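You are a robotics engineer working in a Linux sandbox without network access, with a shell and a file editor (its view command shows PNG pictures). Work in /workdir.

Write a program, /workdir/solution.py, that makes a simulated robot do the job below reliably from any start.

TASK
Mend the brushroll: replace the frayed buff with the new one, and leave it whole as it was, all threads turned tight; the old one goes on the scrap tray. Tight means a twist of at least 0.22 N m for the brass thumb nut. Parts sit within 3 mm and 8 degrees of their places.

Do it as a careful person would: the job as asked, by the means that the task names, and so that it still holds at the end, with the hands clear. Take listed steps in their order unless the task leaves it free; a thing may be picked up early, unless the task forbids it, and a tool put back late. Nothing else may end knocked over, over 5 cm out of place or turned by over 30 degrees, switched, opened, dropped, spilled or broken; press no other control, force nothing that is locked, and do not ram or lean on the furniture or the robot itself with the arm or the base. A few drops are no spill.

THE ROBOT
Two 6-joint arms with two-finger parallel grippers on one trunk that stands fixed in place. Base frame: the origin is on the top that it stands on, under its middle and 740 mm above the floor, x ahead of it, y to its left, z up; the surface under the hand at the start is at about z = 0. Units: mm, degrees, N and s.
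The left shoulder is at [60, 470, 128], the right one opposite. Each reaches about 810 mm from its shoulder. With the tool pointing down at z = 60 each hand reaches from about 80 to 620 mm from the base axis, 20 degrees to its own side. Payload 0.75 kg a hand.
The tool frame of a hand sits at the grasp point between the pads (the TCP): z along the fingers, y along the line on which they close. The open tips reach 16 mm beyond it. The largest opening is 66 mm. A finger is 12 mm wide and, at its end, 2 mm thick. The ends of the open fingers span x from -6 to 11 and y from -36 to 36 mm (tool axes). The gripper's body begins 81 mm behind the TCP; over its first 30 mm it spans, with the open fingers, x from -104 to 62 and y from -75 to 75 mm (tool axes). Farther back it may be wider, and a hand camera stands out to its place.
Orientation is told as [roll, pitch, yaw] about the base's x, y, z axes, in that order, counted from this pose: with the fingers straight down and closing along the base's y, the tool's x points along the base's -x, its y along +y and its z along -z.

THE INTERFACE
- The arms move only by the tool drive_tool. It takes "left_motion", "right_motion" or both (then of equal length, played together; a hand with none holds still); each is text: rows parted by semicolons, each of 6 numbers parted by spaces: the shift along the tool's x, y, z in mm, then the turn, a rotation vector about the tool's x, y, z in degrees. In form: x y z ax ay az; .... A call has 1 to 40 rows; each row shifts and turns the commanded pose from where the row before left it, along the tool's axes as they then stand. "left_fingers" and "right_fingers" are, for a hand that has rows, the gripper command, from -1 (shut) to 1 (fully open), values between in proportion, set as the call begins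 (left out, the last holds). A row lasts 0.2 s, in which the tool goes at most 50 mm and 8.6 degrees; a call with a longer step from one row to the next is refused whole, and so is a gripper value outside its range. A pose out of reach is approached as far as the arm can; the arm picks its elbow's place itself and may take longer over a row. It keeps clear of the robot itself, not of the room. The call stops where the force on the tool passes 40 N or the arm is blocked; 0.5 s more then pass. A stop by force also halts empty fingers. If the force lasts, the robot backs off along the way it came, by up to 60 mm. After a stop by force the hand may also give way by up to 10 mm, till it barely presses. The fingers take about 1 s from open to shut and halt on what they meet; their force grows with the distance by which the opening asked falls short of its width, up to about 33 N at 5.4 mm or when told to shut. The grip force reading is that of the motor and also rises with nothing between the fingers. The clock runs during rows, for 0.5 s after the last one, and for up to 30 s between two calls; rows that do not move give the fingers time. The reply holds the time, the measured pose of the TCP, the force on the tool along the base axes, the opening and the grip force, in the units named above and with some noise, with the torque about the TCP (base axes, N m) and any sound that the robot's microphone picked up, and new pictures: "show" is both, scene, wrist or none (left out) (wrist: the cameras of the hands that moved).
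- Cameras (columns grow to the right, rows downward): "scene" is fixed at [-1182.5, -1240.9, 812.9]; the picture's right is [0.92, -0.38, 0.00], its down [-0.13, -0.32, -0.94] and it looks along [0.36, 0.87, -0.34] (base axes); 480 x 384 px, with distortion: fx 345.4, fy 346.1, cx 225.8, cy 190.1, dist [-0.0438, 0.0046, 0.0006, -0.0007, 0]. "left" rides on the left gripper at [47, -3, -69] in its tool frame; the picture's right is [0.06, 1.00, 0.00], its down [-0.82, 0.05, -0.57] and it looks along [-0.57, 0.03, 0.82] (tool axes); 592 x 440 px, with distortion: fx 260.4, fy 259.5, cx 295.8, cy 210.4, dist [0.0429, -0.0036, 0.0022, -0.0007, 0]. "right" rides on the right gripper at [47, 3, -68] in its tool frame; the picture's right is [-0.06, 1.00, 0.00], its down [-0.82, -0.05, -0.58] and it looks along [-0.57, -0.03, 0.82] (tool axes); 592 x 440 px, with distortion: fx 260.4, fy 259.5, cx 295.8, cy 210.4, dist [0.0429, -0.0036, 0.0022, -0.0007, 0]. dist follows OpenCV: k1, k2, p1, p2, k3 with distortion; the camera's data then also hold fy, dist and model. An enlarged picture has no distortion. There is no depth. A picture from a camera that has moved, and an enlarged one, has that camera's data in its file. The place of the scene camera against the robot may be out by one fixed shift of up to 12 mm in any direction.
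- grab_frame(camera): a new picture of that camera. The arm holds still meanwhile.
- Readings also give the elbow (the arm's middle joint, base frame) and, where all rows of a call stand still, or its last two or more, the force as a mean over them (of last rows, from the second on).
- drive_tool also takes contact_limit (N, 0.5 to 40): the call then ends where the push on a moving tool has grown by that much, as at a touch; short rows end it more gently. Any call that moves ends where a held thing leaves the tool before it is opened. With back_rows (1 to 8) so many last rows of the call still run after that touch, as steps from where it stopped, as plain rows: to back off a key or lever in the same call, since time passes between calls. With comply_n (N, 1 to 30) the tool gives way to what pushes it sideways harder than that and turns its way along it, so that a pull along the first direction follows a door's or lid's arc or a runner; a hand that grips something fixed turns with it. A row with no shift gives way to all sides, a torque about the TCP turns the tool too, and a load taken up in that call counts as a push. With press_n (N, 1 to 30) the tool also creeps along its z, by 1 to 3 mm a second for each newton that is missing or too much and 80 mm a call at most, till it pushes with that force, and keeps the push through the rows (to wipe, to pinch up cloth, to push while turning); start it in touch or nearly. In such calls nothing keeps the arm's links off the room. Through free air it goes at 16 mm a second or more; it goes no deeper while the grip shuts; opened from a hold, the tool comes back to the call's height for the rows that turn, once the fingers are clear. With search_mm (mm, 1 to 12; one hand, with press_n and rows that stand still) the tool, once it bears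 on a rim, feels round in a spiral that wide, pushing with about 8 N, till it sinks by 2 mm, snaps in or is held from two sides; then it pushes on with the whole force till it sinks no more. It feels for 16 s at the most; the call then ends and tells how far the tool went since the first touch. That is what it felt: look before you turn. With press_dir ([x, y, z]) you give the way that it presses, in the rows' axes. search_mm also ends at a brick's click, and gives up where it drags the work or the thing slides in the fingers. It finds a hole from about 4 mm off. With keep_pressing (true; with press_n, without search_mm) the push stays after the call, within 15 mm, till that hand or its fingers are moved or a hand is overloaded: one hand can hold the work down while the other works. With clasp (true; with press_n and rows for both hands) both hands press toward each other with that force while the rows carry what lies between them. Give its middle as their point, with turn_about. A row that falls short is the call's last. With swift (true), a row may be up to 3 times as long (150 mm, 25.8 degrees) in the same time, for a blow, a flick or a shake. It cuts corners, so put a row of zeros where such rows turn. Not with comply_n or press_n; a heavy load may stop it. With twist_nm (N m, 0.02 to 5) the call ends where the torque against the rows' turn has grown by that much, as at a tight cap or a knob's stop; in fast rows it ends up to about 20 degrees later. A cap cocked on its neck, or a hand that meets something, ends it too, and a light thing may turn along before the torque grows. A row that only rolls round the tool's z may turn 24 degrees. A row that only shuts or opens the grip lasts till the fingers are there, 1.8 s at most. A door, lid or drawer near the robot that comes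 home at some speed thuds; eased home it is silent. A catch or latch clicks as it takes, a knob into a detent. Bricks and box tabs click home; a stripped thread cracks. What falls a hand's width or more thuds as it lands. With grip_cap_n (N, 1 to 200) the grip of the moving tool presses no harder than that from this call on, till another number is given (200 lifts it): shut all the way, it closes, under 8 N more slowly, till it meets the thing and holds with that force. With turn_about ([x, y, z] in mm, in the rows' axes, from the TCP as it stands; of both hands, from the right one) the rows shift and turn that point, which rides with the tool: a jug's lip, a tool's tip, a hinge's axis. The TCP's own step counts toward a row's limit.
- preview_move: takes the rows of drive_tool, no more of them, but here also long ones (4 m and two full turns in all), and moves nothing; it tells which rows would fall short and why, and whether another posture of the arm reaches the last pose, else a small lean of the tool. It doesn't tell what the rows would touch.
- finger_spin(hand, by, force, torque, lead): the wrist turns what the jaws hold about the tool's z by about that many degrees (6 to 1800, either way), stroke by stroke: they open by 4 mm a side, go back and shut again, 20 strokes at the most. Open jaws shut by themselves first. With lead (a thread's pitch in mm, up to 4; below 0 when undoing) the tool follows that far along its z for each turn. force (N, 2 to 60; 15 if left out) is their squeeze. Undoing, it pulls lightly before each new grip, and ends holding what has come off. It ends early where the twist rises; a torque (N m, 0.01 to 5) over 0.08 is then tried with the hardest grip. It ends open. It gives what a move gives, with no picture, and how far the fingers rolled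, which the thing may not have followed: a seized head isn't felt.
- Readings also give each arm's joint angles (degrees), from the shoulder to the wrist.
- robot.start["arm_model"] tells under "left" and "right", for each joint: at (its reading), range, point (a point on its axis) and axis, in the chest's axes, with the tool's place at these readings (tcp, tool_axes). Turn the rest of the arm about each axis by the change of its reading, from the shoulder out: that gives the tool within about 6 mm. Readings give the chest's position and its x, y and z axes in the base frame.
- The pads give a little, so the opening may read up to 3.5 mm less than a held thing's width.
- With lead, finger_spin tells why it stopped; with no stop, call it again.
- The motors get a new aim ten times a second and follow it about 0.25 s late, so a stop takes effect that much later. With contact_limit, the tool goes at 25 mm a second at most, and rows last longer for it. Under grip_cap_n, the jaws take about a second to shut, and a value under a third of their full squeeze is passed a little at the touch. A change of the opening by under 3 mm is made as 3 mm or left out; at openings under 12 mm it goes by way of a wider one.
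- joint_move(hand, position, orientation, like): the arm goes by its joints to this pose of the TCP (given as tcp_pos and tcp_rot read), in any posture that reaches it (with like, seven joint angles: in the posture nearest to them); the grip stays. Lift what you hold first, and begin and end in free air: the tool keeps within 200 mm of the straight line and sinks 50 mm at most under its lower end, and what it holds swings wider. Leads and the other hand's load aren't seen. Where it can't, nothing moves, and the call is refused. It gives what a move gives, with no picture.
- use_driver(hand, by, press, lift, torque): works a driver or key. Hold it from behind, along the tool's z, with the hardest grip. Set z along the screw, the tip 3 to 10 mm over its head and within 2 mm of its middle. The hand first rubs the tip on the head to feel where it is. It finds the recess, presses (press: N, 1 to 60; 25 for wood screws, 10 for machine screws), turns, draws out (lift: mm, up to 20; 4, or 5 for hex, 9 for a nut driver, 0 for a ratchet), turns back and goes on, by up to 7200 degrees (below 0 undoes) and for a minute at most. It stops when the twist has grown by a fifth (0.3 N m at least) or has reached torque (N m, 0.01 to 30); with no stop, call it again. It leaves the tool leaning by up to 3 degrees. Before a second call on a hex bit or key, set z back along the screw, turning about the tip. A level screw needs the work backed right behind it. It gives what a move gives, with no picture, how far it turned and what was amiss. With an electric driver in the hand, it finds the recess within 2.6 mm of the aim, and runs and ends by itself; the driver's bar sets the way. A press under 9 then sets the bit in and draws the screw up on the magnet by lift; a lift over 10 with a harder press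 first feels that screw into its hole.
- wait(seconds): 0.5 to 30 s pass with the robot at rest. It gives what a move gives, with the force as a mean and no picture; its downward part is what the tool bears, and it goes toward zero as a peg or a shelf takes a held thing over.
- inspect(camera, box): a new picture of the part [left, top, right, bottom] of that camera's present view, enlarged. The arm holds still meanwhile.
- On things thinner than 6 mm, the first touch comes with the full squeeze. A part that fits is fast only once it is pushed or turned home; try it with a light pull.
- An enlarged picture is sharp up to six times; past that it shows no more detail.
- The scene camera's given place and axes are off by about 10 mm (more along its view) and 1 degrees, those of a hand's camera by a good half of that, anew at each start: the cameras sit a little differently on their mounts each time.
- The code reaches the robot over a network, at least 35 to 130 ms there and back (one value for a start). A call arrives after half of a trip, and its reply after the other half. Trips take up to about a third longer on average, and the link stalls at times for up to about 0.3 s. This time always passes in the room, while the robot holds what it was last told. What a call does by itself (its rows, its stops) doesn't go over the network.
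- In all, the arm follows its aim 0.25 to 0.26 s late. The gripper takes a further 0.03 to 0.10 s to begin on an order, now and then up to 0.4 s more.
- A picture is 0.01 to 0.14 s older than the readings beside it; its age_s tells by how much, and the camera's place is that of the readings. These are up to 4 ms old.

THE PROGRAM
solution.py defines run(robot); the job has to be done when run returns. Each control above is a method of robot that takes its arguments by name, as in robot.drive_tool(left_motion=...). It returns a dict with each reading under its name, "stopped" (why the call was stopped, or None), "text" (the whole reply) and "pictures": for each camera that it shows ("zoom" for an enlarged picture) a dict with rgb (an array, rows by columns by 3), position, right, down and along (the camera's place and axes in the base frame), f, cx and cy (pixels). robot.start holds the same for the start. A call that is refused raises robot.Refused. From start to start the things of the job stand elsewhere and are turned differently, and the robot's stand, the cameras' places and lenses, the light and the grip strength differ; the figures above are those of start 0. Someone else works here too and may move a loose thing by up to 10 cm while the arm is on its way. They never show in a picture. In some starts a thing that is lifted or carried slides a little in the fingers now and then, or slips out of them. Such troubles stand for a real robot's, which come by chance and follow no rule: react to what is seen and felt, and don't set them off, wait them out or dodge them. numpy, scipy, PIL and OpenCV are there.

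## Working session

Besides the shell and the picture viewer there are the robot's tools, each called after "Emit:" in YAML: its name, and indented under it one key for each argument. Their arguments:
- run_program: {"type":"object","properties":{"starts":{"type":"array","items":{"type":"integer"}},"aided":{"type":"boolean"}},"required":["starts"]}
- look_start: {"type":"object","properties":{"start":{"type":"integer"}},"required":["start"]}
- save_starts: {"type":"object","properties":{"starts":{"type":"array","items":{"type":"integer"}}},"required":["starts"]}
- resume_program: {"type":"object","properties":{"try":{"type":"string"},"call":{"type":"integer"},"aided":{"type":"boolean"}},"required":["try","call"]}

Start 0 reads:
clock: 0.0
left_tcp_pos: [341.8, 241.2, 260.1]
left_tcp_rot: [0.8, 0.9, -0.2]
left_wrist_force: [0.3, -0.4, 0.2]
left_torque: [0.01, 0.01, 0.0]
left_width: 65.9
left_gripper_force: 0.0
left_joint angles: [39.1, 1.9, 0.0, 81.7, 0.0, 97.7, 38.8]
left_elbow: [113.9, 426.0, 426.0]
right_tcp_pos: [283.5, -45.4, 257.8]
right_tcp_rot: [-1.2, 0.7, 0.5]
right_wrist_force: [0.2, 0.2, 1.4]
right_torque: [0.01, -0.01, 0.02]
right_width: 65.9
right_gripper_force: 0.0
right_joint angles: [62.2, 30.0, 0.0, 40.7, 0.1, 110.8, 61.7]
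right_elbow: [154.0, -291.8, 358.1]
chest position: [0.1, 0.1, 128.0]
chest axes: [[1.0, 0.0, 0.0], [0.0, 1.0, 0.0], [0.0, 0.0, 1.0]]
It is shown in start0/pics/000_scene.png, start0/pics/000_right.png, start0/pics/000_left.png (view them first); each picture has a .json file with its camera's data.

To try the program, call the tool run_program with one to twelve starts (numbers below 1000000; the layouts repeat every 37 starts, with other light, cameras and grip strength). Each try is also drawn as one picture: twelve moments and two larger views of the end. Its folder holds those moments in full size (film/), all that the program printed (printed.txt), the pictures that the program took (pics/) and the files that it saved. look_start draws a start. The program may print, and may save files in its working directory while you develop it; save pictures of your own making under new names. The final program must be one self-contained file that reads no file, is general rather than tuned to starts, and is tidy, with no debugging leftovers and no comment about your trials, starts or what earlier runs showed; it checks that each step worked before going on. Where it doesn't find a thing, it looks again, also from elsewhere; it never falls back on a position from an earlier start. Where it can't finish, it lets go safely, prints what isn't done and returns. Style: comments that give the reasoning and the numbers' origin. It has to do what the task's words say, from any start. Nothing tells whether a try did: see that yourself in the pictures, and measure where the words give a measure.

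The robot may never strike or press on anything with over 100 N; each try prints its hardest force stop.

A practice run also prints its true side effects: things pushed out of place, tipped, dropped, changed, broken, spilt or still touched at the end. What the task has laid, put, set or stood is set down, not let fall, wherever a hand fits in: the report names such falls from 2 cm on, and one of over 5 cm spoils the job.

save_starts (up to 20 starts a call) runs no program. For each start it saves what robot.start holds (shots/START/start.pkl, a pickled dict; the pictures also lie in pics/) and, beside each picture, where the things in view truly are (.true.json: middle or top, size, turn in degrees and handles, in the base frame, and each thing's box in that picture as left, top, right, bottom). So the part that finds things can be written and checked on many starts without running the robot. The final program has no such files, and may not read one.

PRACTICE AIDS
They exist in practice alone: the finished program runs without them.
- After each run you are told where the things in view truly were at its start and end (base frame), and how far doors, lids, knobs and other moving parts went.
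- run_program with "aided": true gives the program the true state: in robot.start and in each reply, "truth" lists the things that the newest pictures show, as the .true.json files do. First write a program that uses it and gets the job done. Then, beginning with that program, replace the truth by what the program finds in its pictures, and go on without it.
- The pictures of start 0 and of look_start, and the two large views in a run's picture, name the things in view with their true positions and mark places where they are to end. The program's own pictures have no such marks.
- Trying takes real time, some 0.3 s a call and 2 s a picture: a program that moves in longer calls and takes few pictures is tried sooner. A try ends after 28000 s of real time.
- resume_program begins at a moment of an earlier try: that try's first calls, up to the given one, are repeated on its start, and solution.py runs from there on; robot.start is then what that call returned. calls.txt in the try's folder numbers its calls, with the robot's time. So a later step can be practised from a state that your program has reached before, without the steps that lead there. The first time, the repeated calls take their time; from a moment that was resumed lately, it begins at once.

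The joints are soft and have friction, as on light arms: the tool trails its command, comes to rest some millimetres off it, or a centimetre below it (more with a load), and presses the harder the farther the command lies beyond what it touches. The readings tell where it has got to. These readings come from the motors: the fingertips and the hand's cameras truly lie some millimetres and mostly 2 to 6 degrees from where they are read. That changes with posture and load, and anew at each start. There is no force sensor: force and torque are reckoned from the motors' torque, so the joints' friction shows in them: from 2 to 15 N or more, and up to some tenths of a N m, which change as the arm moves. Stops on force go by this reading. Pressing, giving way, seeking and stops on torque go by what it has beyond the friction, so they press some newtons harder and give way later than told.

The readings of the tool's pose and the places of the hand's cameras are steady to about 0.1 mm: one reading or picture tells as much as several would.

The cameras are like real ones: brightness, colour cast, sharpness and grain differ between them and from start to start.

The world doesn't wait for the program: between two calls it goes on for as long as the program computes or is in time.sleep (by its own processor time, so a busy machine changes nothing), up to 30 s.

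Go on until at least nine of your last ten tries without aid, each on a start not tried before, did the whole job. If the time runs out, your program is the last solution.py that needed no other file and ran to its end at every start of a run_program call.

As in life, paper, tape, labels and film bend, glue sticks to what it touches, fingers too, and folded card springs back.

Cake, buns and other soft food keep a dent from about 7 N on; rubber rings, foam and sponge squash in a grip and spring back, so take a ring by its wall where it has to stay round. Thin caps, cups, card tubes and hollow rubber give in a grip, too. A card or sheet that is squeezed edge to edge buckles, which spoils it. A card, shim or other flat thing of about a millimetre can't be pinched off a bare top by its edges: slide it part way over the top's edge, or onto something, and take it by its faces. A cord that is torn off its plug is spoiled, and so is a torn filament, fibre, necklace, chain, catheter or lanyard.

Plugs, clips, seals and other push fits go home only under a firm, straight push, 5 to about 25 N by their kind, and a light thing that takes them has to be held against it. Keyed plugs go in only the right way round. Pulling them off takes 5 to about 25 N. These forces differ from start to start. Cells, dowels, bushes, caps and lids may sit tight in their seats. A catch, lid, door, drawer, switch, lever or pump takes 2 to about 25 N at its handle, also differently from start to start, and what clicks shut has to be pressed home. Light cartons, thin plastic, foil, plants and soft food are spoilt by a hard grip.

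```bash
cd /workdir; ls -laR . | head -50; cat start0/pics/*.json; nproc; free -g; python3 -c "import cv2, scipy, numpy; print(cv2.__version__, scipy.__version__, numpy.__version__)"
```

```text
.:
total 16
drwxr-xr-x  4 agent agent 4096 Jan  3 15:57 .
drwxr-xr-x 22 root  root  4096 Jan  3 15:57 ..
drwxr-xr-x  2 agent agent 4096 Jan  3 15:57 pics
drwxr-xr-x  3 agent agent 4096 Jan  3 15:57 start0

./pics:
total 8
drwxr-xr-x 2 agent agent 4096 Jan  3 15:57 .
drwxr-xr-x 4 agent agent 4096 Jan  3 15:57 ..

./start0:
total 12
drwxr-xr-x 3 agent agent 4096 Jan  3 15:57 .
drwxr-xr-x 4 agent agent 4096 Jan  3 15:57 ..
drwxr-xr-x 2 agent agent 4096 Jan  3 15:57 pics

./start0/pics:
total 1052
drwxr-xr-x 2 agent agent   4096 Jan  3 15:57 .
drwxr-xr-x 3 agent agent   4096 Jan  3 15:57 ..
-rw-r--r-- 1 agent agent    273 Jan  1  1970 000_left.json
-rw-r--r-- 1 agent agent 361126 Jan  1  1970 000_left.png
-rw-r--r-- 1 agent agent    275 Jan  1  1970 000_right.json
-rw-r--r-- 1 agent agent 368741 Jan  1  1970 000_right.png
-rw-r--r-- 1 agent agent    278 Jan  1  1970 000_scene.json
-rw-r--r-- 1 agent agent 317998 Jan  1  1970 000_scene.png
{"position": [295.3, 237.8, 329.4], "right": [-0.0565, 0.9983, 0.0127], "down": [0.8269, 0.0396, 0.561], "along": [0.5596, 0.0422, -0.8278], "f": 260.4, "cx": 295.8, "cy": 210.4, "fy": 259.5, "dist": [0.0429, -0.0036, 0.0022, -0.0007, 0], "model": "radial", "age_s": 0.046}{"position": [235.9, -40.7, 328.1], "right": [0.0499, 0.9985, -0.0234], "down": [0.8247, -0.028, 0.5648], "along": [0.5632, -0.0475, -0.8249], "f": 260.4, "cx": 295.8, "cy": 210.4, "fy": 259.5, "dist": [0.0429, -0.0036, 0.0022, -0.0007, 0], "model": "radial", "age_s": 0.039}{"position": [-1182.5, -1240.9, 812.9], "right": [0.9242, -0.3819, 0.0], "down": [-0.1311, -0.3171, -0.9393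], "along": [0.3587, 0.8681, -0.3432], "f": 345.4, "cx": 225.8, "cy": 190.1, "fy": 346.1, "dist": [-0.0438, 0.0046, 0.0006, -0.0007, 0], "model": "radial", "age_s": 0.032}2
               total        used        free      shared  buff/cache   available
Mem:               3           0           3           0           0           3
Swap:              0           0           0
4.12.0 1.16.1 2.3.5
```

View /workdir/start0/pics/000_scene.png

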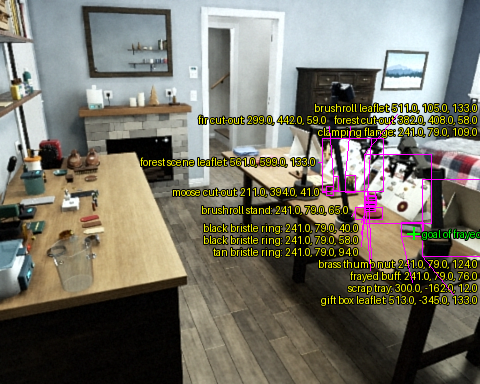

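View /workdir/start0/pics/000_right.png

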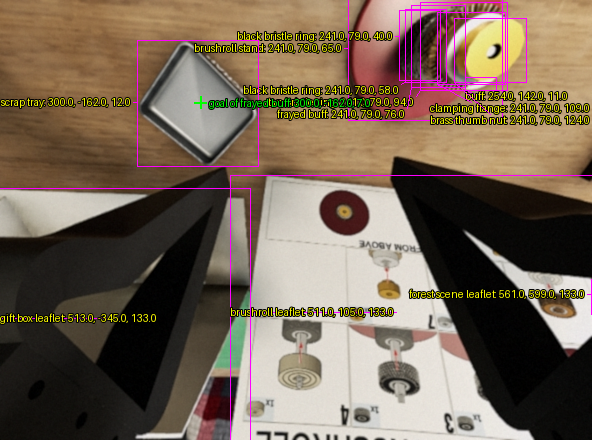

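View /workdir/start0/pics/000_left.png

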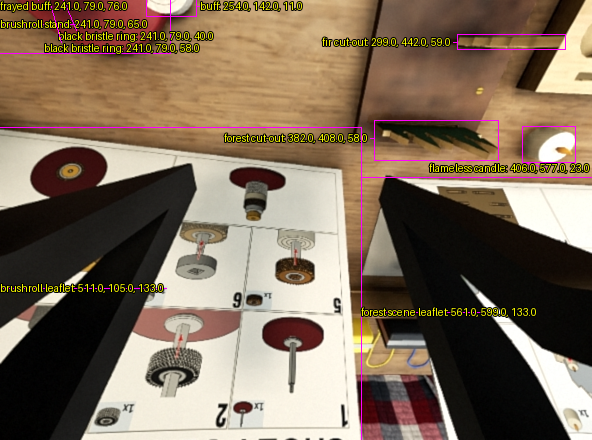

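Emit:
save_starts:
  starts: [0,1,2,3,4,5,6,7,8,9,10,11,12,13,14,15,16,17,18,19]

```text
shots/0: start.pkl, pics/000_scene.true.json, pics/000_right.true.json, pics/000_left.true.json
shots/1: start.pkl, pics/000_scene.true.json, pics/000_right.true.json, pics/000_left.true.json
shots/2: start.pkl, pics/000_scene.true.json, pics/000_right.true.json, pics/000_left.true.json
shots/3: start.pkl, pics/000_scene.true.json, pics/000_right.true.json, pics/000_left.true.json
shots/4: start.pkl, pics/000_scene.true.json, pics/000_right.true.json, pics/000_left.true.json
shots/5: start.pkl, pics/000_scene.true.json, pics/000_right.true.json, pics/000_left.true.json
shots/6: start.pkl, pics/000_scene.true.json, pics/000_right.true.json, pics/000_left.true.json
shots/7: start.pkl, pics/000_scene.true.json, pics/000_right.true.json, pics/000_left.true.json
shots/8: start.pkl, pics/000_scene.true.json, pics/000_right.true.json, pics/000_left.true.json
shots/9: start.pkl, pics/000_scene.true.json, pics/000_right.true.json, pics/000_left.true.json
shots/10: start.pkl, pics/000_scene.true.json, pics/000_right.true.json, pics/000_left.true.json
shots/11: start.pkl, pics/000_scene.true.json, pics/000_right.true.json, pics/000_left.true.json
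shots/12: start.pkl, pics/000_scene.true.json, pics/000_right.true.json, pics/000_left.true.json
shots/13: start.pkl, pics/000_scene.true.json, pics/000_right.true.json, pics/000_left.true.json
shots/14: start.pkl, pics/000_scene.true.json, pics/000_right.true.json, pics/000_left.true.json
shots/15: start.pkl, pics/000_scene.true.json, pics/000_right.true.json, pics/000_left.true.json
shots/16: start.pkl, pics/000_scene.true.json, pics/000_right.true.json, pics/000_left.true.json
shots/17: start.pkl, pics/000_scene.true.json, pics/000_right.true.json, pics/000_left.true.json
shots/18: start.pkl, pics/000_scene.true.json, pics/000_right.true.json, pics/000_left.true.json
shots/19: start.pkl, pics/000_scene.true.json, pics/000_right.true.json, pics/000_left.true.json
```

Emit:
save_starts:
  starts: [20,21,22,23,24,25,26,27,28,29,30,31,32,33,34,35,36]

```text
shots/20: start.pkl, pics/000_scene.true.json, pics/000_right.true.json, pics/000_left.true.json
shots/21: start.pkl, pics/000_scene.true.json, pics/000_right.true.json, pics/000_left.true.json
shots/22: start.pkl, pics/000_scene.true.json, pics/000_right.true.json, pics/000_left.true.json
shots/23: start.pkl, pics/000_scene.true.json, pics/000_right.true.json, pics/000_left.true.json
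shots/24: start.pkl, pics/000_scene.true.json, pics/000_right.true.json, pics/000_left.true.json
shots/25: start.pkl, pics/000_scene.true.json, pics/000_right.true.json, pics/000_left.true.json
shots/26: start.pkl, pics/000_scene.true.json, pics/000_right.true.json, pics/000_left.true.json
shots/27: start.pkl, pics/000_scene.true.json, pics/000_right.true.json, pics/000_left.true.json
shots/28: start.pkl, pics/000_scene.true.json, pics/000_right.true.json, pics/000_left.true.json
shots/29: start.pkl, pics/000_scene.true.json, pics/000_right.true.json, pics/000_left.true.json
shots/30: start.pkl, pics/000_scene.true.json, pics/000_right.true.json, pics/000_left.true.json
shots/31: start.pkl, pics/000_scene.true.json, pics/000_right.true.json, pics/000_left.true.json
shots/32: start.pkl, pics/000_scene.true.json, pics/000_right.true.json, pics/000_left.true.json
shots/33: start.pkl, pics/000_scene.true.json, pics/000_right.true.json, pics/000_left.true.json
shots/34: start.pkl, pics/000_scene.true.json, pics/000_right.true.json, pics/000_left.true.json
shots/35: start.pkl, pics/000_scene.true.json, pics/000_right.true.json, pics/000_left.true.json
shots/36: start.pkl, pics/000_scene.true.json, pics/000_right.true.json, pics/000_left.true.json
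```

```bash
cd /workdir; ls -R shots/0; for c in scene right left; do echo; cat shots/0/pics/000_$c.true.json; done; python3 -c "
import pickle
d=pickle.load(open('shots/0/start.pkl','rb'))
for k,v in d.items():
    if k!='pictures': print(k,':',v)
    else:
        for c,p in v.items(): print(c,{a:(b if a!='rgb' else b.shape) for a,b in p.items()})
"
```

```text
shots/0:
pics
start.pkl

shots/0/pics:
000_left.json
000_left.png
000_left.true.json
000_right.json
000_right.png
000_right.true.json
000_scene.json
000_scene.png
000_scene.true.json

{"time_s": 0.0, "things": [{"name": "brushroll stand", "centre": [241.0, 79.0, 65.0], "size": [144.0, 144.0, 130.0], "yaw": -69.0, "tilt": 0, "foot_top_z": [0.0, 130.0], "box": [355, 207, 382, 219]}, {"name": "black bristle ring", "centre": [241.0, 79.0, 40.0], "size": [53.0, 53.0, 18.0], "yaw": -69.0, "tilt": 0, "foot_top_z": [31.0, 49.0], "box": [365, 206, 375, 211]}, {"name": "black bristle ring", "centre": [241.0, 79.0, 58.0], "size": [53.0, 53.0, 18.0], "yaw": -69.0, "tilt": 0, "foot_top_z": [49.0, 67.0], "box": [365, 203, 375, 209]}, {"name": "buff", "centre": [254.0, 142.0, 11.0], "size": [53.0, 53.0, 18.0], "yaw": -38.0, "tilt": 1, "foot_top_z": [1.0, 20.0]}, {"name": "tan bristle ring", "centre": [241.0, 79.0, 94.0], "size": [53.0, 53.0, 18.0], "yaw": -69.0, "tilt": 0, "foot_top_z": [85.0, 103.0], "box": [365, 196, 376, 202]}, {"name": "clamping flange", "centre": [241.0, 79.0, 109.0], "size": [41.0, 41.0, 12.0], "yaw": -69.0, "tilt": 0, "foot_top_z": [103.0, 115.0], "box": [367, 195, 375, 199]}, {"name": "brass thumb nut", "centre": [241.0, 79.0, 124.0], "size": [34.0, 34.0, 19.0], "yaw": -69.0, "tilt": 0, "foot_top_z": [115.0, 134.0], "box": [368, 191, 375, 196]}, {"name": "frayed buff", "centre": [241.0, 79.0, 76.0],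 "size": [53.0, 53.0, 18.0], "yaw": -69.0, "tilt": 0, "foot_top_z": [67.0, 85.0], "box": [365, 201, 376, 205]}, {"name": "scrap tray", "centre": [300.0, -162.0, 12.0], "size": [100.0, 100.0, 24.0], "yaw": -137.0, "tilt": 0, "foot_top_z": [0.0, 24.0], "box": [401, 222, 423, 236]}, {"name": "forest cut-out", "centre": [382.0, 408.0, 58.0], "size": [108.0, 6.0, 104.0], "yaw": -93.0, "tilt": 0, "foot_top_z": [6.0, 110.0], "box": [345, 175, 355, 192]}, {"name": "brushroll leaflet", "centre": [511.0, 105.0, 133.0], "size": [420.0, 193.0, 265.0], "yaw": -97.0, "tilt": 0, "foot_top_z": [0.0, 265.0], "box": [364, 154, 431, 223]}, {"name": "fir cut-out", "centre": [299.0, 442.0, 59.0], "size": [50.0, 6.0, 106.0], "yaw": -93.0, "tilt": 0, "foot_top_z": [6.0, 112.0], "box": [333, 176, 338, 190]}, {"name": "moose cut-out", "centre": [211.0, 394.0, 41.0], "size": [59.0, 6.0, 69.0], "yaw": -93.0, "tilt": 0, "foot_top_z": [6.0, 75.0], "box": [326, 186, 333, 195]}, {"name": "flameless candle", "centre": [406.0, 577.0, 23.0], "size": [38.0, 38.0, 46.0], "yaw": -93.0, "tilt": 0, "foot_top_z": [0.0, 46.0]}, {"name": "gift box leaflet", "centre": [513.0, -345.0, 133.0], "size": [420.0, 193.0, 265.0], "yaw": 87.0, "tilt": 0, "foot_top_z": [0.0, 265.0], "box": [422, 179, 484, 256]}, {"name": "forest scene leaflet", "centre": [561.0, 599.0, 133.0], "size": [420.0, 193.0, 265.0], "yaw": -93.0, "tilt": 0, "foot_top_z": [0.0, 265.0], "box": [322, 138, 383, 191]}]}
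{"time_s": 0.0, "things": [{"name": "brushroll stand", "centre": [241.0, 79.0, 65.0], "size": [144.0, 144.0, 130.0], "yaw": -69.0, "tilt": 0, "foot_top_z": [0.0, 130.0], "box": [348, -23, 502, 120]}, {"name": "black bristle ring", "centre": [241.0, 79.0, 40.0], "size": [53.0, 53.0, 18.0], "yaw": -69.0, "tilt": 0, "foot_top_z": [31.0, 49.0], "box": [399, 10, 440, 80]}, {"name": "black bristle ring", "centre": [241.0, 79.0, 58.0], "size": [53.0, 53.0, 18.0], "yaw": -69.0, "tilt": 0, "foot_top_z": [49.0, 67.0], "box": [405, 9, 446, 82]}, {"name": "buff", "centre": [254.0, 142.0, 11.0], "size": [53.0, 53.0, 18.0], "yaw": -38.0, "tilt": 1, "foot_top_z": [1.0, 20.0], "box": [465, 77, 496, 90]}, {"name": "tan bristle ring", "centre": [241.0, 79.0, 94.0], "size": [53.0, 53.0, 18.0], "yaw": -69.0, "tilt": 0, "foot_top_z": [85.0, 103.0], "box": [420, 2, 507, 90]}, {"name": "clamping flange", "centre": [241.0, 79.0, 109.0], "size": [41.0, 41.0, 12.0], "yaw": -69.0, "tilt": 0, "foot_top_z": [103.0, 115.0], "box": [437, 12, 505, 84]}, {"name": "brass thumb nut", "centre": [241.0, 79.0, 124.0], "size": [34.0, 34.0, 19.0], "yaw": -69.0, "tilt": 0, "foot_top_z": [115.0, 134.0], "box": [454, 18, 526, 82]}, {"name": "frayed buff", "centre": [241.0, 79.0, 76.0], "size": [53.0, 53.0, 18.0], "yaw": -69.0, "tilt": 0, "foot_top_z": [67.0, 85.0], "box": [411, 5, 465, 87]}, {"name": "scrap tray", "centre": [300.0, -162.0, 12.0], "size": [100.0, 100.0, 24.0], "yaw": -137.0, "tilt": 0, "foot_top_z": [0.0, 24.0], "box": [137, 40, 258, 166]}, {"name": "forest cut-out", "centre": [382.0, 408.0, 58.0], "size": [108.0, 6.0, 104.0], "yaw": -93.0, "tilt": 0, "foot_top_z": [6.0, 110.0]}, {"name": "brushroll leaflet", "centre": [511.0, 105.0, 133.0], "size": [420.0, 193.0, 265.0], "yaw": -97.0, "tilt": 0,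 "foot_top_z": [0.0, 265.0], "box": [230, 175, 616, 452]}, {"name": "fir cut-out", "centre": [299.0, 442.0, 59.0], "size": [50.0, 6.0, 106.0], "yaw": -93.0, "tilt": 0, "foot_top_z": [6.0, 112.0]}, {"name": "moose cut-out", "centre": [211.0, 394.0, 41.0], "size": [59.0, 6.0, 69.0], "yaw": -93.0, "tilt": 0, "foot_top_z": [6.0, 75.0]}, {"name": "flameless candle", "centre": [406.0, 577.0, 23.0], "size": [38.0, 38.0, 46.0], "yaw": -93.0, "tilt": 0, "foot_top_z": [0.0, 46.0]}, {"name": "gift box leaflet", "centre": [513.0, -345.0, 133.0], "size": [420.0, 193.0, 265.0], "yaw": 87.0, "tilt": 0, "foot_top_z": [0.0, 265.0], "box": [-27, 188, 250, 447]}, {"name": "forest scene leaflet", "centre": [561.0, 599.0, 133.0], "size": [420.0, 193.0, 265.0], "yaw": -93.0, "tilt": 0, "foot_top_z": [0.0, 265.0], "box": [591, 279, 611, 314]}]}
{"time_s": 0.0, "things": [{"name": "brushroll stand", "centre": [241.0, 79.0, 65.0], "size": [144.0, 144.0, 130.0], "yaw": -69.0, "tilt": 0, "foot_top_z": [0.0, 130.0], "box": [-7, -27, 170, 53]}, {"name": "black bristle ring", "centre": [241.0, 79.0, 40.0], "size": [53.0, 53.0, 18.0], "yaw": -69.0, "tilt": 0, "foot_top_z": [31.0, 49.0], "box": [58, -25, 95, -13]}, {"name": "black bristle ring", "centre": [241.0, 79.0, 58.0], "size": [53.0, 53.0, 18.0], "yaw": -69.0, "tilt": 0, "foot_top_z": [49.0, 67.0], "box": [44, -25, 78, -17]}, {"name": "buff", "centre": [254.0, 142.0, 11.0], "size": [53.0, 53.0, 18.0], "yaw": -38.0, "tilt": 1, "foot_top_z": [1.0, 20.0], "box": [146, -21, 196, 16]}, {"name": "tan bristle ring", "centre": [241.0, 79.0, 94.0], "size": [53.0, 53.0, 18.0], "yaw": -69.0, "tilt": 0, "foot_top_z": [85.0, 103.0]}, {"name": "clamping flange", "centre": [241.0, 79.0, 109.0], "size": [41.0, 41.0, 12.0], "yaw": -69.0, "tilt": 0, "foot_top_z":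 [103.0, 115.0]}, {"name": "brass thumb nut", "centre": [241.0, 79.0, 124.0], "size": [34.0, 34.0, 19.0], "yaw": -69.0, "tilt": 0, "foot_top_z": [115.0, 134.0]}, {"name": "frayed buff", "centre": [241.0, 79.0, 76.0], "size": [53.0, 53.0, 18.0], "yaw": -69.0, "tilt": 0, "foot_top_z": [67.0, 85.0], "box": [22, -26, 54, -20]}, {"name": "scrap tray", "centre": [300.0, -162.0, 12.0], "size": [100.0, 100.0, 24.0], "yaw": -137.0, "tilt": 0, "foot_top_z": [0.0, 24.0]}, {"name": "forest cut-out", "centre": [382.0, 408.0, 58.0], "size": [108.0, 6.0, 104.0], "yaw": -93.0, "tilt": 0, "foot_top_z": [6.0, 110.0], "box": [374, 120, 498, 160]}, {"name": "brushroll leaflet", "centre": [511.0, 105.0, 133.0], "size": [420.0, 193.0, 265.0], "yaw": -97.0, "tilt": 0, "foot_top_z": [0.0, 265.0], "box": [-28, 127, 361, 453]}, {"name": "fir cut-out", "centre": [299.0, 442.0, 59.0], "size": [50.0, 6.0, 106.0], "yaw": -93.0, "tilt": 0, "foot_top_z": [6.0, 112.0], "box": [457, 34, 565, 49]}, {"name": "moose cut-out", "centre": [211.0, 394.0, 41.0], "size": [59.0, 6.0, 69.0], "yaw": -93.0, "tilt": 0, "foot_top_z": [6.0, 75.0]}, {"name": "flameless candle", "centre": [406.0, 577.0, 23.0], "size": [38.0, 38.0, 46.0], "yaw": -93.0, "tilt": 0, "foot_top_z": [0.0, 46.0], "box": [522, 126, 575, 162]}, {"name": "gift box leaflet", "centre": [513.0, -345.0, 133.0], "size": [420.0, 193.0, 265.0], "yaw": 87.0, "tilt": 0, "foot_top_z": [0.0, 265.0]}, {"name": "forest scene leaflet", "centre": [561.0, 599.0, 133.0], "size": [420.0, 193.0, 265.0], "yaw": -93.0, "tilt": 0, "foot_top_z": [0.0, 265.0], "box": [361, 177, 617, 452]}]}stopped : None
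text : clock: 0.0
left_tcp_pos: [341.8, 241.2, 260.1]
left_tcp_rot: [0.8, 0.9, -0.2]
left_wrist_force: [0.3, -0.4, 0.2]
left_torque: [0.01, 0.01, 0.0]
left_width: 65.9
left_gripper_force: 0.0
left_joint angles: [39.1, 1.9, 0.0, 81.7, 0.0, 97.7, 38.8]
left_elbow: [113.9, 426.0, 426.0]
right_tcp_pos: [283.5, -45.4, 257.8]
right_tcp_rot: [-1.2, 0.7, 0.5]
right_wrist_force: [0.2, 0.2, 1.4]
right_torque: [0.01, -0.01, 0.02]
right_width: 65.9
right_gripper_force: 0.0
right_joint angles: [62.2, 30.0, 0.0, 40.7, 0.1, 110.8, 61.7]
right_elbow: [154.0, -291.8, 358.1]
chest position: [0.1, 0.1, 128.0]
chest axes: [[1.0, 0.0, 0.0], [0.0, 1.0, 0.0], [0.0, 0.0, 1.0]]
clock : 0.0
left_tcp_pos : [341.8, 241.2, 260.1]
left_tcp_rot : [0.8, 0.9, -0.2]
left_wrist_force : [0.3, -0.4, 0.2]
left_torque : [0.01, 0.01, 0.0]
left_width : 65.9
left_gripper_force : 0.0
left_joint angles : [39.1, 1.9, 0.0, 81.7, 0.0, 97.7, 38.8]
left_elbow : [113.9, 426.0, 426.0]
right_tcp_pos : [283.5, -45.4, 257.8]
right_tcp_rot : [-1.2, 0.7, 0.5]
right_wrist_force : [0.2, 0.2, 1.4]
right_torque : [0.01, -0.01, 0.02]
right_width : 65.9
right_gripper_force : 0.0
right_joint angles : [62.2, 30.0, 0.0, 40.7, 0.1, 110.8, 61.7]
right_elbow : [154.0, -291.8, 358.1]
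chest position : [0.1, 0.1, 128.0]
chest axes : [[1.0, 0.0, 0.0], [0.0, 1.0, 0.0], [0.0, 0.0, 1.0]]
scene {'position': array([-1182.5, -1240.9,   812.9]), 'right': array([ 0.9242, -0.3819,  0.    ]), 'down': array([-0.1311, -0.3171, -0.9393]), 'along': array([ 0.3587,  0.8681, -0.3432]), 'f': 345.4, 'cx': 225.8, 'cy': 190.1, 'fy': 346.1, 'dist': array([-0.0438,  0.0046,  0.0006, -0.0007,  0.    ]), 'model': 'radial', 'age_s': 0.032, 'rgb': (384, 480, 3)}
right {'position': array([235.9, -40.7, 328.1]), 'right': array([ 0.0499,  0.9985, -0.0234]), 'down': array([ 0.8247, -0.028 ,  0.5648]), 'along': array([ 0.5632, -0.0475, -0.8249]), 'f': 260.4, 'cx': 295.8, 'cy': 210.4, 'fy': 259.5, 'dist': array([ 0.0429, -0.0036,  0.0022, -0.0007,  0.    ]), 'model': 'radial', 'age_s': 0.039, 'rgb': (440, 592, 3)}
left {'position': array([295.3, 237.8, 329.4]), 'right': array([-0.0565,  0.9983,  0.0127]), 'down': array([0.8269, 0.0396, 0.561 ]), 'along': array([ 0.5596,  0.0422, -0.8278]), 'f': 260.4, 'cx': 295.8, 'cy': 210.4, 'fy': 259.5, 'dist': array([ 0.0429, -0.0036,  0.0022, -0.0007,  0.    ]), 'model': 'radial', 'age_s': 0.046, 'rgb': (440, 592, 3)}
arm_model : {'left': {'at': [39.08, 1.85, 0.01, 81.67, 0.02, 97.7, 38.85], 'range': [[-175.0, 175.0], [-104.0, 70.0], [0.0, 0.0], [2.0, 178.0], [-175.0, 175.0], [-105.0, 126.0], [-175.0, 175.0]], 'point': [[60.0, 470.0, -48.0], [60.0, 470.0, 0.0], [60.0, 470.0, 0.0], [113.7, 426.4, 298.0], [268.0, 301.1, 320.5], [345.1, 238.4, 331.8], [343.4, 239.8, 227.1]], 'axis': [[0.0, 0.0, -1.0], [0.6304, 0.7763, 0.0], [0.0, 0.0, 0.0], [0.6304, 0.7763, 0.0], [-0.7713, 0.6264, -0.1128], [0.6304, 0.7762, -0.0004], [0.0168, -0.0132, 0.9998]], 'slides': [False, False, False, False, False, False, False], 'tcp': [341.8, 241.1, 132.1], 'tool_axes': [[-0.9999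, 0.0032, 0.0161], [0.0034, 0.9999, 0.0131], [-0.016, 0.0132, -0.9998]]}, 'right': {'at': [62.24, 29.99, 0.0, 40.67, 0.06, 110.78, 61.67], 'range': [[-175.0, 175.0], [-104.0, 70.0], [0.0, 0.0], [2.0, 178.0], [-175.0, 175.0], [-105.0, 126.0], [-175.0, 175.0]], 'point': [[60.0, -470.0, -48.0], [60.0, -470.0, 0.0], [60.0, -470.0, 0.0], [153.9, -291.7, 230.1], [241.8, -124.7, 296.4], [285.7, -41.2, 329.5], [284.4, -43.5, 224.8]], 'axis': [[0.0, 0.0, 1.0], [-0.8849, 0.4658, 0.0], [0.0, 0.0, 0.0], [-0.8849, 0.4658, 0.0], [0.4395, 0.8349, 0.3312], [-0.8851, 0.4655, 0.001], [-0.0126, -0.0217, -0.9997]], 'slides': [False, False, False, False, False, False, False], 'tcp': [283.3, -45.5, 129.8], 'tool_axes': [[-0.9999, -0.0094, 0.012], [-0.0097, 0.9997, -0.0215], [-0.0118, -0.0217, -0.9997]]}}
```

```bash
cd /workdir; cat > summ.py <<'E'
import json,pickle,sys
for s in range(37):
    t=json.load(open(f'shots/{s}/pics/000_scene.true.json'))['things']
    d=pickle.load(open(f'shots/{s}/start.pkl','rb'))
    print('==',s,'L',d['left_tcp_pos'],'R',d['right_tcp_pos'], d['chest position'])
    st=[x for x in t if x['name']=='brushroll stand']
    stack=sorted([x for x in t if st and abs(x['centre'][0]-st[0]['centre'][0])<3 and abs(x['centre'][1]-st[0]['centre'][1])<3],key=lambda x:x['foot_top_z'][0])
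    print('  stack',st[0]['centre'] if st else None,[(x['name'],x['size'][0],x['foot_top_z']) for x in stack])
    print('  other',[(x['name'],x['centre'],x['size'],x['yaw']) for x in t if x not in stack and x['name'] in('buff','scrap tray','brushroll leaflet')])
    print('  rest',[(x['name'],x['centre'][:2]) for x in t if x not in stack and x['name'] not in('buff','scrap tray','brushroll leaflet')])
E
python3 summ.py | tr -d "'" | sed 's/\.0//g' | cut -c1-420 | head -100
```

```text
== 0 L [341.8, 241.2, 260.1] R [283.5, -45.4, 257.8] [0.1, 0.1, 128]
  stack [241, 79, 65] [(brushroll stand, 144, [0, 130]), (black bristle ring, 53, [31, 49]), (black bristle ring, 53, [49, 67]), (frayed buff, 53, [67, 85]), (tan bristle ring, 53, [85, 103]), (clamping flange, 41, [103, 115]), (brass thumb nut, 34, [115, 134])]
  other [(buff, [254, 142, 11], [53, 53, 18], -38), (scrap tray, [300, -162, 12], [100, 100, 24], -137), (brushroll leaflet, [511, 105, 133], [420, 193, 265], -97)]
  rest [(forest cut-out, [382, 408]), (fir cut-out, [299, 442]), (moose cut-out, [211, 394]), (flameless candle, [406, 577]), (gift box leaflet, [513, -345]), (forest scene leaflet, [561, 599])]
== 1 L [341.4, 90.5, 258.6] R [299, -188.2, 260.1] [0, -0, 127.9]
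  stack [234, -7, 65] [(brushroll stand, 144, [0, 130]), (black bristle ring, 53, [31, 49]), (black bristle ring, 53, [49, 67]), (frayed buff, 53, [67, 85]), (tan bristle ring, 53, [85, 103]), (clamping flange, 41, [103, 115]), (brass thumb nut, 34, [115, 134])]
  other [(buff, [295, 172, 9], [53, 53, 18], -69), (scrap tray, [278, -200, 12], [100, 100, 24], -36), (brushroll leaflet, [553, 175, 133], [420, 193, 265], -93)]
  rest [(gift box leaflet, [556, -318]), (shortbread, [356, -470]), (moose cut-out, [229, 410]), (forest cut-out, [400, 430]), (fir cut-out, [315, 461])]
== 2 L [262.1, 123, 296.5] R [268.4, -104.6, 294.3] [0.1, 0, 128]
  stack [341, 73, 66] [(brushroll stand, 144, [0, 131]), (black bristle ring, 53, [31, 50]), (black bristle ring, 53, [49, 68]), (frayed buff, 53, [67, 86]), (tan bristle ring, 53, [85, 104]), (clamping flange, 41, [103, 116]), (brass thumb nut, 34, [115, 135])]
  other [(buff, [285, 77, 11], [53, 53, 18], -62), (scrap tray, [320, -180, 12], [100, 100, 24], 179), (brushroll leaflet, [570, 125, 133], [420, 193, 265], -89)]
  rest [(moose cut-out, [222, 358]), (fir cut-out, [306, 412]), (forest cut-out, [391, 384])]
== 3 L [395.6, 468.4, 287.2] R [292.1, -363.1, 293.2] [-0, 0.1, 128]
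  stack [171, -43, 65] [(brushroll stand, 144, [0, 130]), (black bristle ring, 53, [31, 49]), (black bristle ring, 53, [49, 67]), (frayed buff, 53, [67, 85]), (tan bristle ring, 53, [85, 103]), (clamping flange, 41, [103, 115]), (brass thumb nut, 34, [115, 134])]
  other [(buff, [218, 105, 9], [53, 53, 18], -52), (scrap tray, [207, -242, 12], [100, 100, 24], 60)]
  rest [(forest cut-out, [402, 423]), (fir cut-out, [319, 457]), (flameless candle, [425, 592]), (forest scene leaflet, [580, 614]), (moose cut-out, [231, 408]), (shortbread, [332, -475]), (slotted scene base, [297, 628])]
== 4 L [300.2, 470.5, 323.8] R [300, -469.5, 318.5] [0, -0, 128]
  stack [193, -90, 65] [(brushroll stand, 144, [0, 130]), (black bristle ring, 53, [31, 49]), (black bristle ring, 53, [49, 67]), (frayed buff, 53, [67, 85]), (tan bristle ring, 53, [85, 103]), (clamping flange, 41, [103, 115]), (brass thumb nut, 34, [115, 134])]
  other [(buff, [159, 35, 9], [53, 53, 18], -81), (scrap tray, [367, -98, 12], [100, 100, 24], -93)]
  rest [(fir cut-out, [259, 457]), (forest cut-out, [346, 432]), (shortbread, [371, -468]), (flameless candle, [351, 603]), (forest scene leaflet, [503, 641]), (slotted scene base, [220, 625]), (gift box leaflet, [558, -302])]
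== 5 L [278.3, 425.1, 316.3] R [300.2, -469.9, 324.1] [0.1, 0.1, 127.9]
  stack [155, 127, 65] [(brushroll stand, 144, [0, 130])]
  other [(buff, [248, 161, 9], [53, 53, 18], -61), (scrap tray, [230, -74, 12], [100, 100, 24], 136), (brushroll leaflet, [541, 206, 133], [420, 193, 265], -91)]
  rest [(fir cut-out, [290, 471]), (moose cut-out, [209, 412]), (forest cut-out, [377, 447]), (shortbread, [414, -453]), (slotted scene base, [248, 638]), (flameless candle, [380, 617]), (forest scene leaflet, [531, 658]), (gift box leaflet, [599, -284])]
== 6 L [318.6, 152.3, 259.5] R [272.8, -92, 294.5] [0.1, -0, 127.9]
  stack [296, 63, 65] [(brushroll stand, 144, [0, 130]), (black bristle ring, 53, [31, 49]), (black bristle ring, 53, [49, 67]), (frayed buff, 53, [67, 85]), (tan bristle ring, 53, [85, 103]), (clamping flange, 41, [103, 115]), (brass thumb nut, 34, [115, 134])]
  other [(buff, [382, 188, 9], [53, 53, 18], -89), (scrap tray, [220, -285, 12], [100, 100, 24], -144), (brushroll leaflet, [532, 173, 133], [420, 193, 265], -86)]
  rest [(moose cut-out, [202, 410]), (forest cut-out, [370, 444]), (fir cut-out, [284, 468]), (gift box leaflet, [591, -287])]
== 7 L [287, 25.2, 257.8] R [347.7, -354.2, 291.4] [0.1, 0.1, 127.9]
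  stack [298, -69, 65] [(brushroll stand, 144, [0, 130]), (black bristle ring, 53, [31, 49]), (black bristle ring, 53, [49, 67]), (frayed buff, 53, [67, 85]), (tan bristle ring, 53, [85, 103]), (clamping flange, 41, [103, 115]), (brass thumb nut, 34, [115, 134])]
  other [(buff, [360, 33, 9], [53, 53, 18], -75), (scrap tray, [76, -182, 12], [100, 100, 24], 148), (brushroll leaflet, [539, 49, 133], [420, 193, 265], -97)]
  rest [(gift box leaflet, [534, -435]), (shortbread, [324, -571]), (moose cut-out, [265, 316]), (forest cut-out, [436, 322]), (fir cut-out, [355, 360])]
== 8 L [319.4, 152.5, 259.1] R [330.8, -121.2, 258.7] [-0.1, 0.1, 128]
  stack [261, 62, 65] [(brushroll stand, 144, [0, 130]), (black bristle ring, 53, [31, 49]), (black bristle ring, 53, [49, 67]), (frayed buff, 53, [67, 85]), (tan bristle ring, 53, [85, 103]), (clamping flange, 41, [103, 115]), (brass thumb nut, 34, [115, 134])]
  other [(buff, [170, 107, 9], [53, 53, 18], -38), (scrap tray, [242, -286, 12], [100, 100, 24], -176), (brushroll leaflet, [522, 124, 133], [420, 193, 265], -88)]
  rest [(moose cut-out, [230, 405]), (gift box leaflet, [543, -330]), (forest cut-out, [401, 421]), (fir cut-out, [317, 454]), (shortbread, [341, -477]), (green gift box right front ear, [684, -105])]
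== 9 L [334.3, 112.8, 258.9] R [298.8, -188.4, 259.6] [-0, 0, 127.9]
  stack [215, 5, 66] [(brushroll stand, 144, [0, 132]), (black bristle ring, 53, [32, 51]), (black bristle ring, 53, [50, 69]), (frayed buff, 53, [68, 87]), (tan bristle ring, 53, [86, 105]), (clamping flange, 41, [104, 117]), (brass thumb nut, 34, [116, 136])]
  other [(buff, [221, 84, 11], [53, 53, 18], -86), (scrap tray, [314, -220, 12], [100, 100, 24], -49), (brushroll leaflet, [508, 136, 133], [420, 193, 265], -90)]
  rest [(gift box leaflet, [577, -316]), (shortbread, [382, -473]), (moose cut-out, [231, 404]), (forest cut-out, [401, 428]), (fir cut-out, [316, 457])]
== 10 L [361.6, 391.6, 283] R [300.4, -469.1, 324] [-0.2, -0.1, 127.9]
  stack [213, 170, 65] [(brushroll stand, 144, [0, 130]), (tan bristle ring, 53, [85, 103])]
  other [(buff, [350, 143, 9], [53, 53, 18], -110), (scrap tray, [202, -94, 12], [100, 100, 24], 54), (brushroll leaflet, [523, 107, 133], [420, 193, 265], -97)]
  rest [(fir cut-out, [340, 455]), (forest cut-out, [421, 415]), (shortbread, [294, -476]), (flameless candle, [455, 582]), (gift box leaflet, [506, -344]), (slotted scene base, [330, 627]), (forest scene leaflet, [612, 595])]
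== 11 L [352.5, 281.7, 259.6] R [299.9, -469.1, 324.1] [0.2, 0, 128.1]
  stack [249, 141, 66] [(brushroll stand, 144, [0, 133])]
  other [(scrap tray, [188, -167, 12], [100, 100, 24], 176), (brushroll leaflet, [533, 101, 133], [420, 193, 265], -91)]
  rest [(forest cut-out, [422, 405]), (fir cut-out, [340, 444]), (moose cut-out, [251, 400]), (shortbread, [306, -488]), (gift box leaflet, [517, -353]), (flameless candle, [454, 573]), (slotted scene base, [327, 616]), (forest scene leaflet, [610, 588])]
== 12 L [267.4, 111.1, 281.3] R [325.3, -135.3, 258.6] [-0, -0.1, 128.1]
  stack [220, 49, 65] [(brushroll stand, 144, [0, 130]), (black bristle ring, 53, [31, 49]), (black bristle ring, 53, [49, 67]), (frayed buff, 53, [67, 85]), (tan bristle ring, 53, [85, 103]), (clamping flange, 41, [103, 115]), (brass thumb nut, 34, [115, 134])]
  other [(buff, [152, 276, 27], [53, 53, 18], 176), (scrap tray, [222, -227, 12], [100, 100, 24], 130), (brushroll leaflet, [516, 67, 133], [420, 193, 265], -84)]
  rest [(moose cut-out, [215, 335]), (fir cut-out, [299, 389]), (forest cut-out, [384, 360]), (gift box leaflet, [561, -384]), (green gift box right front ear, [692, -153])]
== 13 L [280, 70.2, 286.4] R [322.9, -141.1, 259.2] [-0, 0, 128.1]
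  stack [184, -38, 65] [(brushroll stand, 144, [0, 130]), (black bristle ring, 53, [31, 49]), (black bristle ring, 53, [49, 67]), (frayed buff, 53, [67, 85]), (tan bristle ring, 53, [85, 103]), (clamping flange, 41, [103, 115]), (brass thumb nut, 34, [115, 134])]
  other [(buff, [192, 118, 9], [53, 53, 18], -41), (scrap tray, [356, 113, 12], [100, 100, 24], 0), (brushroll leaflet, [563, 123, 133], [420, 193, 265], -89)]
  rest [(gift box leaflet, [568, -322]), (moose cut-out, [222, 397]), (shortbread, [374, -479]), (forest cut-out, [392, 421]), (fir cut-out, [306, 451])]
== 14 L [346.3, 66.7, 257.9] R [283.6, -211.8, 298.1] [-0.2, -0.1, 128]
  stack [199, -19, 65] [(brushroll stand, 144, [0, 130]), (black bristle ring, 53, [31, 49]), (black bristle ring, 53, [49, 67]), (frayed buff, 53, [67, 85]), (tan bristle ring, 53, [85, 103]), (clamping flange, 41, [103, 115])]
  other [(buff, [330, 357, 43], [53, 53, 18], 93), (scrap tray, [345, -274, 12], [100, 100, 24], 43), (brushroll leaflet, [526, 30, 133], [420, 193, 265], -88)]
  rest [(forest cut-out, [396, 340]), (moose cut-out, [232, 321]), (fir cut-out, [312, 371]), (gift box leaflet, [547, -412])]
== 15 L [313.7, 163.8, 259.2] R [342.6, -79.2, 258.3] [-0, 0.2, 127.9]
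  stack [266, 76, 65] [(brushroll stand, 144, [0, 130]), (black bristle ring, 53, [31, 49]), (black bristle ring, 53, [49, 67]), (frayed buff, 53, [67, 85]), (tan bristle ring, 53, [85, 103]), (clamping flange, 41, [103, 115]), (brass thumb nut, 34, [115, 134])]
  other [(buff, [282, 196, 9], [53, 53, 18], -50), (scrap tray, [211, -130, 12], [100, 100, 24], 4), (brushroll leaflet, [505, 137, 133], [420, 193, 265], -83)]
  rest [(moose cut-out, [209, 413]), (gift box leaflet, [549, -309]), (forest cut-out, [379, 436]), (fir cut-out, [294, 466]), (green gift box right front ear, [682, -80])]
== 16 L [284.3, 53.1, 294.7] R [340, -337.3, 260.5] [0, 0.1, 128.3]
  stack [210, -32, 65] [(brushroll stand, 144, [0, 130]), (black bristle ring, 53, [31, 49]), (black bristle ring, 53, [49, 67]), (frayed buff, 53, [67, 85]), (tan bristle ring, 53, [85, 103]), (clamping flange, 41, [103, 115]), (brass thumb nut, 34, [115, 134])]
  other [(buff, [221, 132, 9], [53, 53, 18], -51), (scrap tray, [346, -268, 12], [100, 100, 24], -88), (brushroll leaflet, [505, 76, 133], [420, 193, 265], -94)]
  rest [(gift box leaflet, [542, -372]), (shortbread, [333, -509]), (moose cut-out, [267, 377]), (forest cut-out, [438, 385])]
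== 17 L [286.6, 33.7, 257.9] R [335.9, -248.6, 260] [-0.1, -0.1, 127.8]
  stack [165, -13, 65] [(brushroll stand, 144, [0, 130]), (black bristle ring, 53, [31, 49]), (black bristle ring, 53, [49, 67]), (frayed buff, 53, [67, 85]), (tan bristle ring, 53, [85, 103]), (clamping flange, 41, [103, 115]), (brass thumb nut, 34, [115, 134])]
  other [(buff, [254, 62, 9], [53, 53, 18], -91), (scrap tray, [256, -266, 12], [100, 100, 24], -179), (brushroll leaflet, [541, 96, 133], [420, 193, 265], -87)]
  rest [(gift box leaflet, [567, -375]), (shortbread, [374, -535]), (moose cut-out, [211, 339]), (forest cut-out, [381, 366]), (fir cut-out, [295, 394])]
== 18 L [338.4, 99.7, 258.8] R [342.2, -242.1, 260.4] [-0, 0, 128.2]
  stack [312, -8, 65] [(brushroll stand, 144, [0, 130]), (black bristle ring, 53, [31, 49]), (black bristle ring, 53, [49, 67]), (frayed buff, 53, [67, 85]), (tan bristle ring, 53, [85, 103]), (clamping flange, 41, [103, 115]), (brass thumb nut, 34, [115, 134])]
  other [(buff, [232, 113, 9], [53, 53, 18], -45), (scrap tray, [220, -248, 12], [100, 100, 24], -177), (brushroll leaflet, [505, 70, 133], [420, 193, 265], -88)]
  rest [(gift box leaflet, [569, -375]), (forest cut-out, [381, 366]), (fir cut-out, [295, 393]), (shortbread, [377, -535])]
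== 19 L [330.4, 124.3, 258.6] R [275.1, -84.5, 286.5] [0, 0, 128]
  stack [246, 60, 65] [(brushroll stand, 144, [0, 130]), (black bristle ring, 53, [31, 49]), (black bristle ring, 53, [49, 67]), (frayed buff, 53, [67, 85]), (tan bristle ring, 53, [85, 103]), (clamping flange, 41, [103, 115]), (brass thumb nut, 34, [115, 134])]
  other [(buff, [341, 218, 9], [53, 53, 18], -78), (scrap tray, [185, -244, 12], [100, 100, 24], -128), (brushroll leaflet, [545, 180, 133], [420, 193, 265], -92)]
  rest [(forest cut-out, [369, 444]), (moose cut-out, [199, 423]), (gift box leaflet, [533, -302]), (fir cut-out, [284, 475])]
== 20 L [395.6, 470.5, 252.6] R [328.8, -258.9, 260.3] [0.1, 0.1, 127.9]
  stack [194, -34, 65] [(brushroll stand, 144, [0, 130]), (black bristle ring, 53, [31, 49]), (black bristle ring, 53, [49, 67]), (frayed buff, 53, [67, 85]), (tan bristle ring, 53, [85, 103])]
  other [(buff, [202, 27, 10], [53, 53, 18], -40), (scrap tray, [303, -287, 12], [100, 100, 24], 128), (brushroll leaflet, [549, 108, 133], [420, 193, 265], -86)]
  rest [(fir cut-out, [334, 408]), (forest cut-out, [418, 375]), (flameless candle, [437, 545]), (forest scene leaflet, [592, 571]), (slotted scene base, [308, 578]), (gift box leaflet, [568, -374]), (shortbread, [367, -524])]
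== 21 L [299.7, 468.8, 320.6] R [286.1, -305.2, 328.3] [0.1, 0, 128.1]
  stack [285, -109, 65] [(brushroll stand, 144, [0, 130]), (black bristle ring, 53, [31, 49]), (black bristle ring, 53, [49, 67]), (frayed buff, 53, [67, 85]), (tan bristle ring, 53, [85, 103]), (clamping flange, 41, [103, 115]), (brass thumb nut, 34, [115, 134])]
  other [(buff, [311, 24, 9], [53, 53, 18], -74), (scrap tray, [276, -346, 12], [100, 100, 24], -131)]
  rest [(fir cut-out, [332, 376]), (slotted scene base, [312, 548]), (moose cut-out, [244, 329]), (forest cut-out, [415, 342]), (flameless candle, [440, 510]), (gift box leaflet, [540, -412]), (forest scene leaflet, [595, 531])]
== 22 L [339.7, 243.4, 260.3] R [340.7, -85.1, 258] [0, -0, 127.9]
  stack [251, 100, 67] [(brushroll stand, 144, [-1, 134]), (black bristle ring, 53, [32, 52]), (black bristle ring, 53, [50, 70]), (frayed buff, 53, [68, 88]), (tan bristle ring, 53, [86, 106]), (clamping flange, 41, [104, 117]), (brass thumb nut, 34, [116, 136])]
  other [(scrap tray, [240, -256, 12], [100, 100, 24], -41), (brushroll leaflet, [506, 110, 133], [420, 193, 265], -98)]
  rest [(forest cut-out, [408, 401]), (fir cut-out, [327, 440]), (moose cut-out, [237, 398]), (gift box leaflet, [492, -359]), (green gift box right front ear, [651, -146]), (flameless candle, [442, 568]), (green gift box right side, [639, -248])]
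== 23 L [379.8, 286, 259.9] R [339.5, -91.7, 258] [-0, -0, 127.9]
  stack [244, 73, 67] [(brushroll stand, 144, [0, 133]), (black bristle ring, 53, [32, 52]), (black bristle ring, 53, [50, 70]), (frayed buff, 53, [68, 87]), (tan bristle ring, 53, [86, 105]), (clamping flange, 41, [104, 117]), (brass thumb nut, 34, [116, 136])]
  other [(buff, [238, 149, 11], [53, 53, 18], -84), (scrap tray, [242, -175, 12], [100, 100, 24], -18), (brushroll leaflet, [532, 124, 133], [420, 193, 265], -87)]
  rest [(forest cut-out, [364, 395]), (fir cut-out, [281, 429]), (moose cut-out, [193, 381]), (gift box leaflet, [496, -358]), (flameless candle, [388, 564]), (forest scene leaflet, [543, 586])]
== 24 L [348.8, 334.9, 260.5] R [286.4, -20.8, 257.9] [0.1, -0.1, 128.2]
  stack [268, 149, 65] [(brushroll stand, 144, [0, 130]), (black bristle ring, 53, [31, 49]), (black bristle ring, 53, [49, 67]), (frayed buff, 53, [67, 85]), (tan bristle ring, 53, [85, 103]), (clamping flange, 41, [103, 115]), (brass thumb nut, 34, [115, 134])]
  other [(buff, [267, 219, 11], [53, 53, 18], -91), (scrap tray, [357, -235, 12], [100, 100, 24], 55), (brushroll leaflet, [533, 169, 133], [420, 193, 265], -90)]
  rest [(forest cut-out, [360, 453]), (fir cut-out, [273, 477]), (moose cut-out, [192, 418]), (flameless candle, [362, 624]), (forest scene leaflet, [513, 665]), (slotted scene base, [230, 644])]
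```

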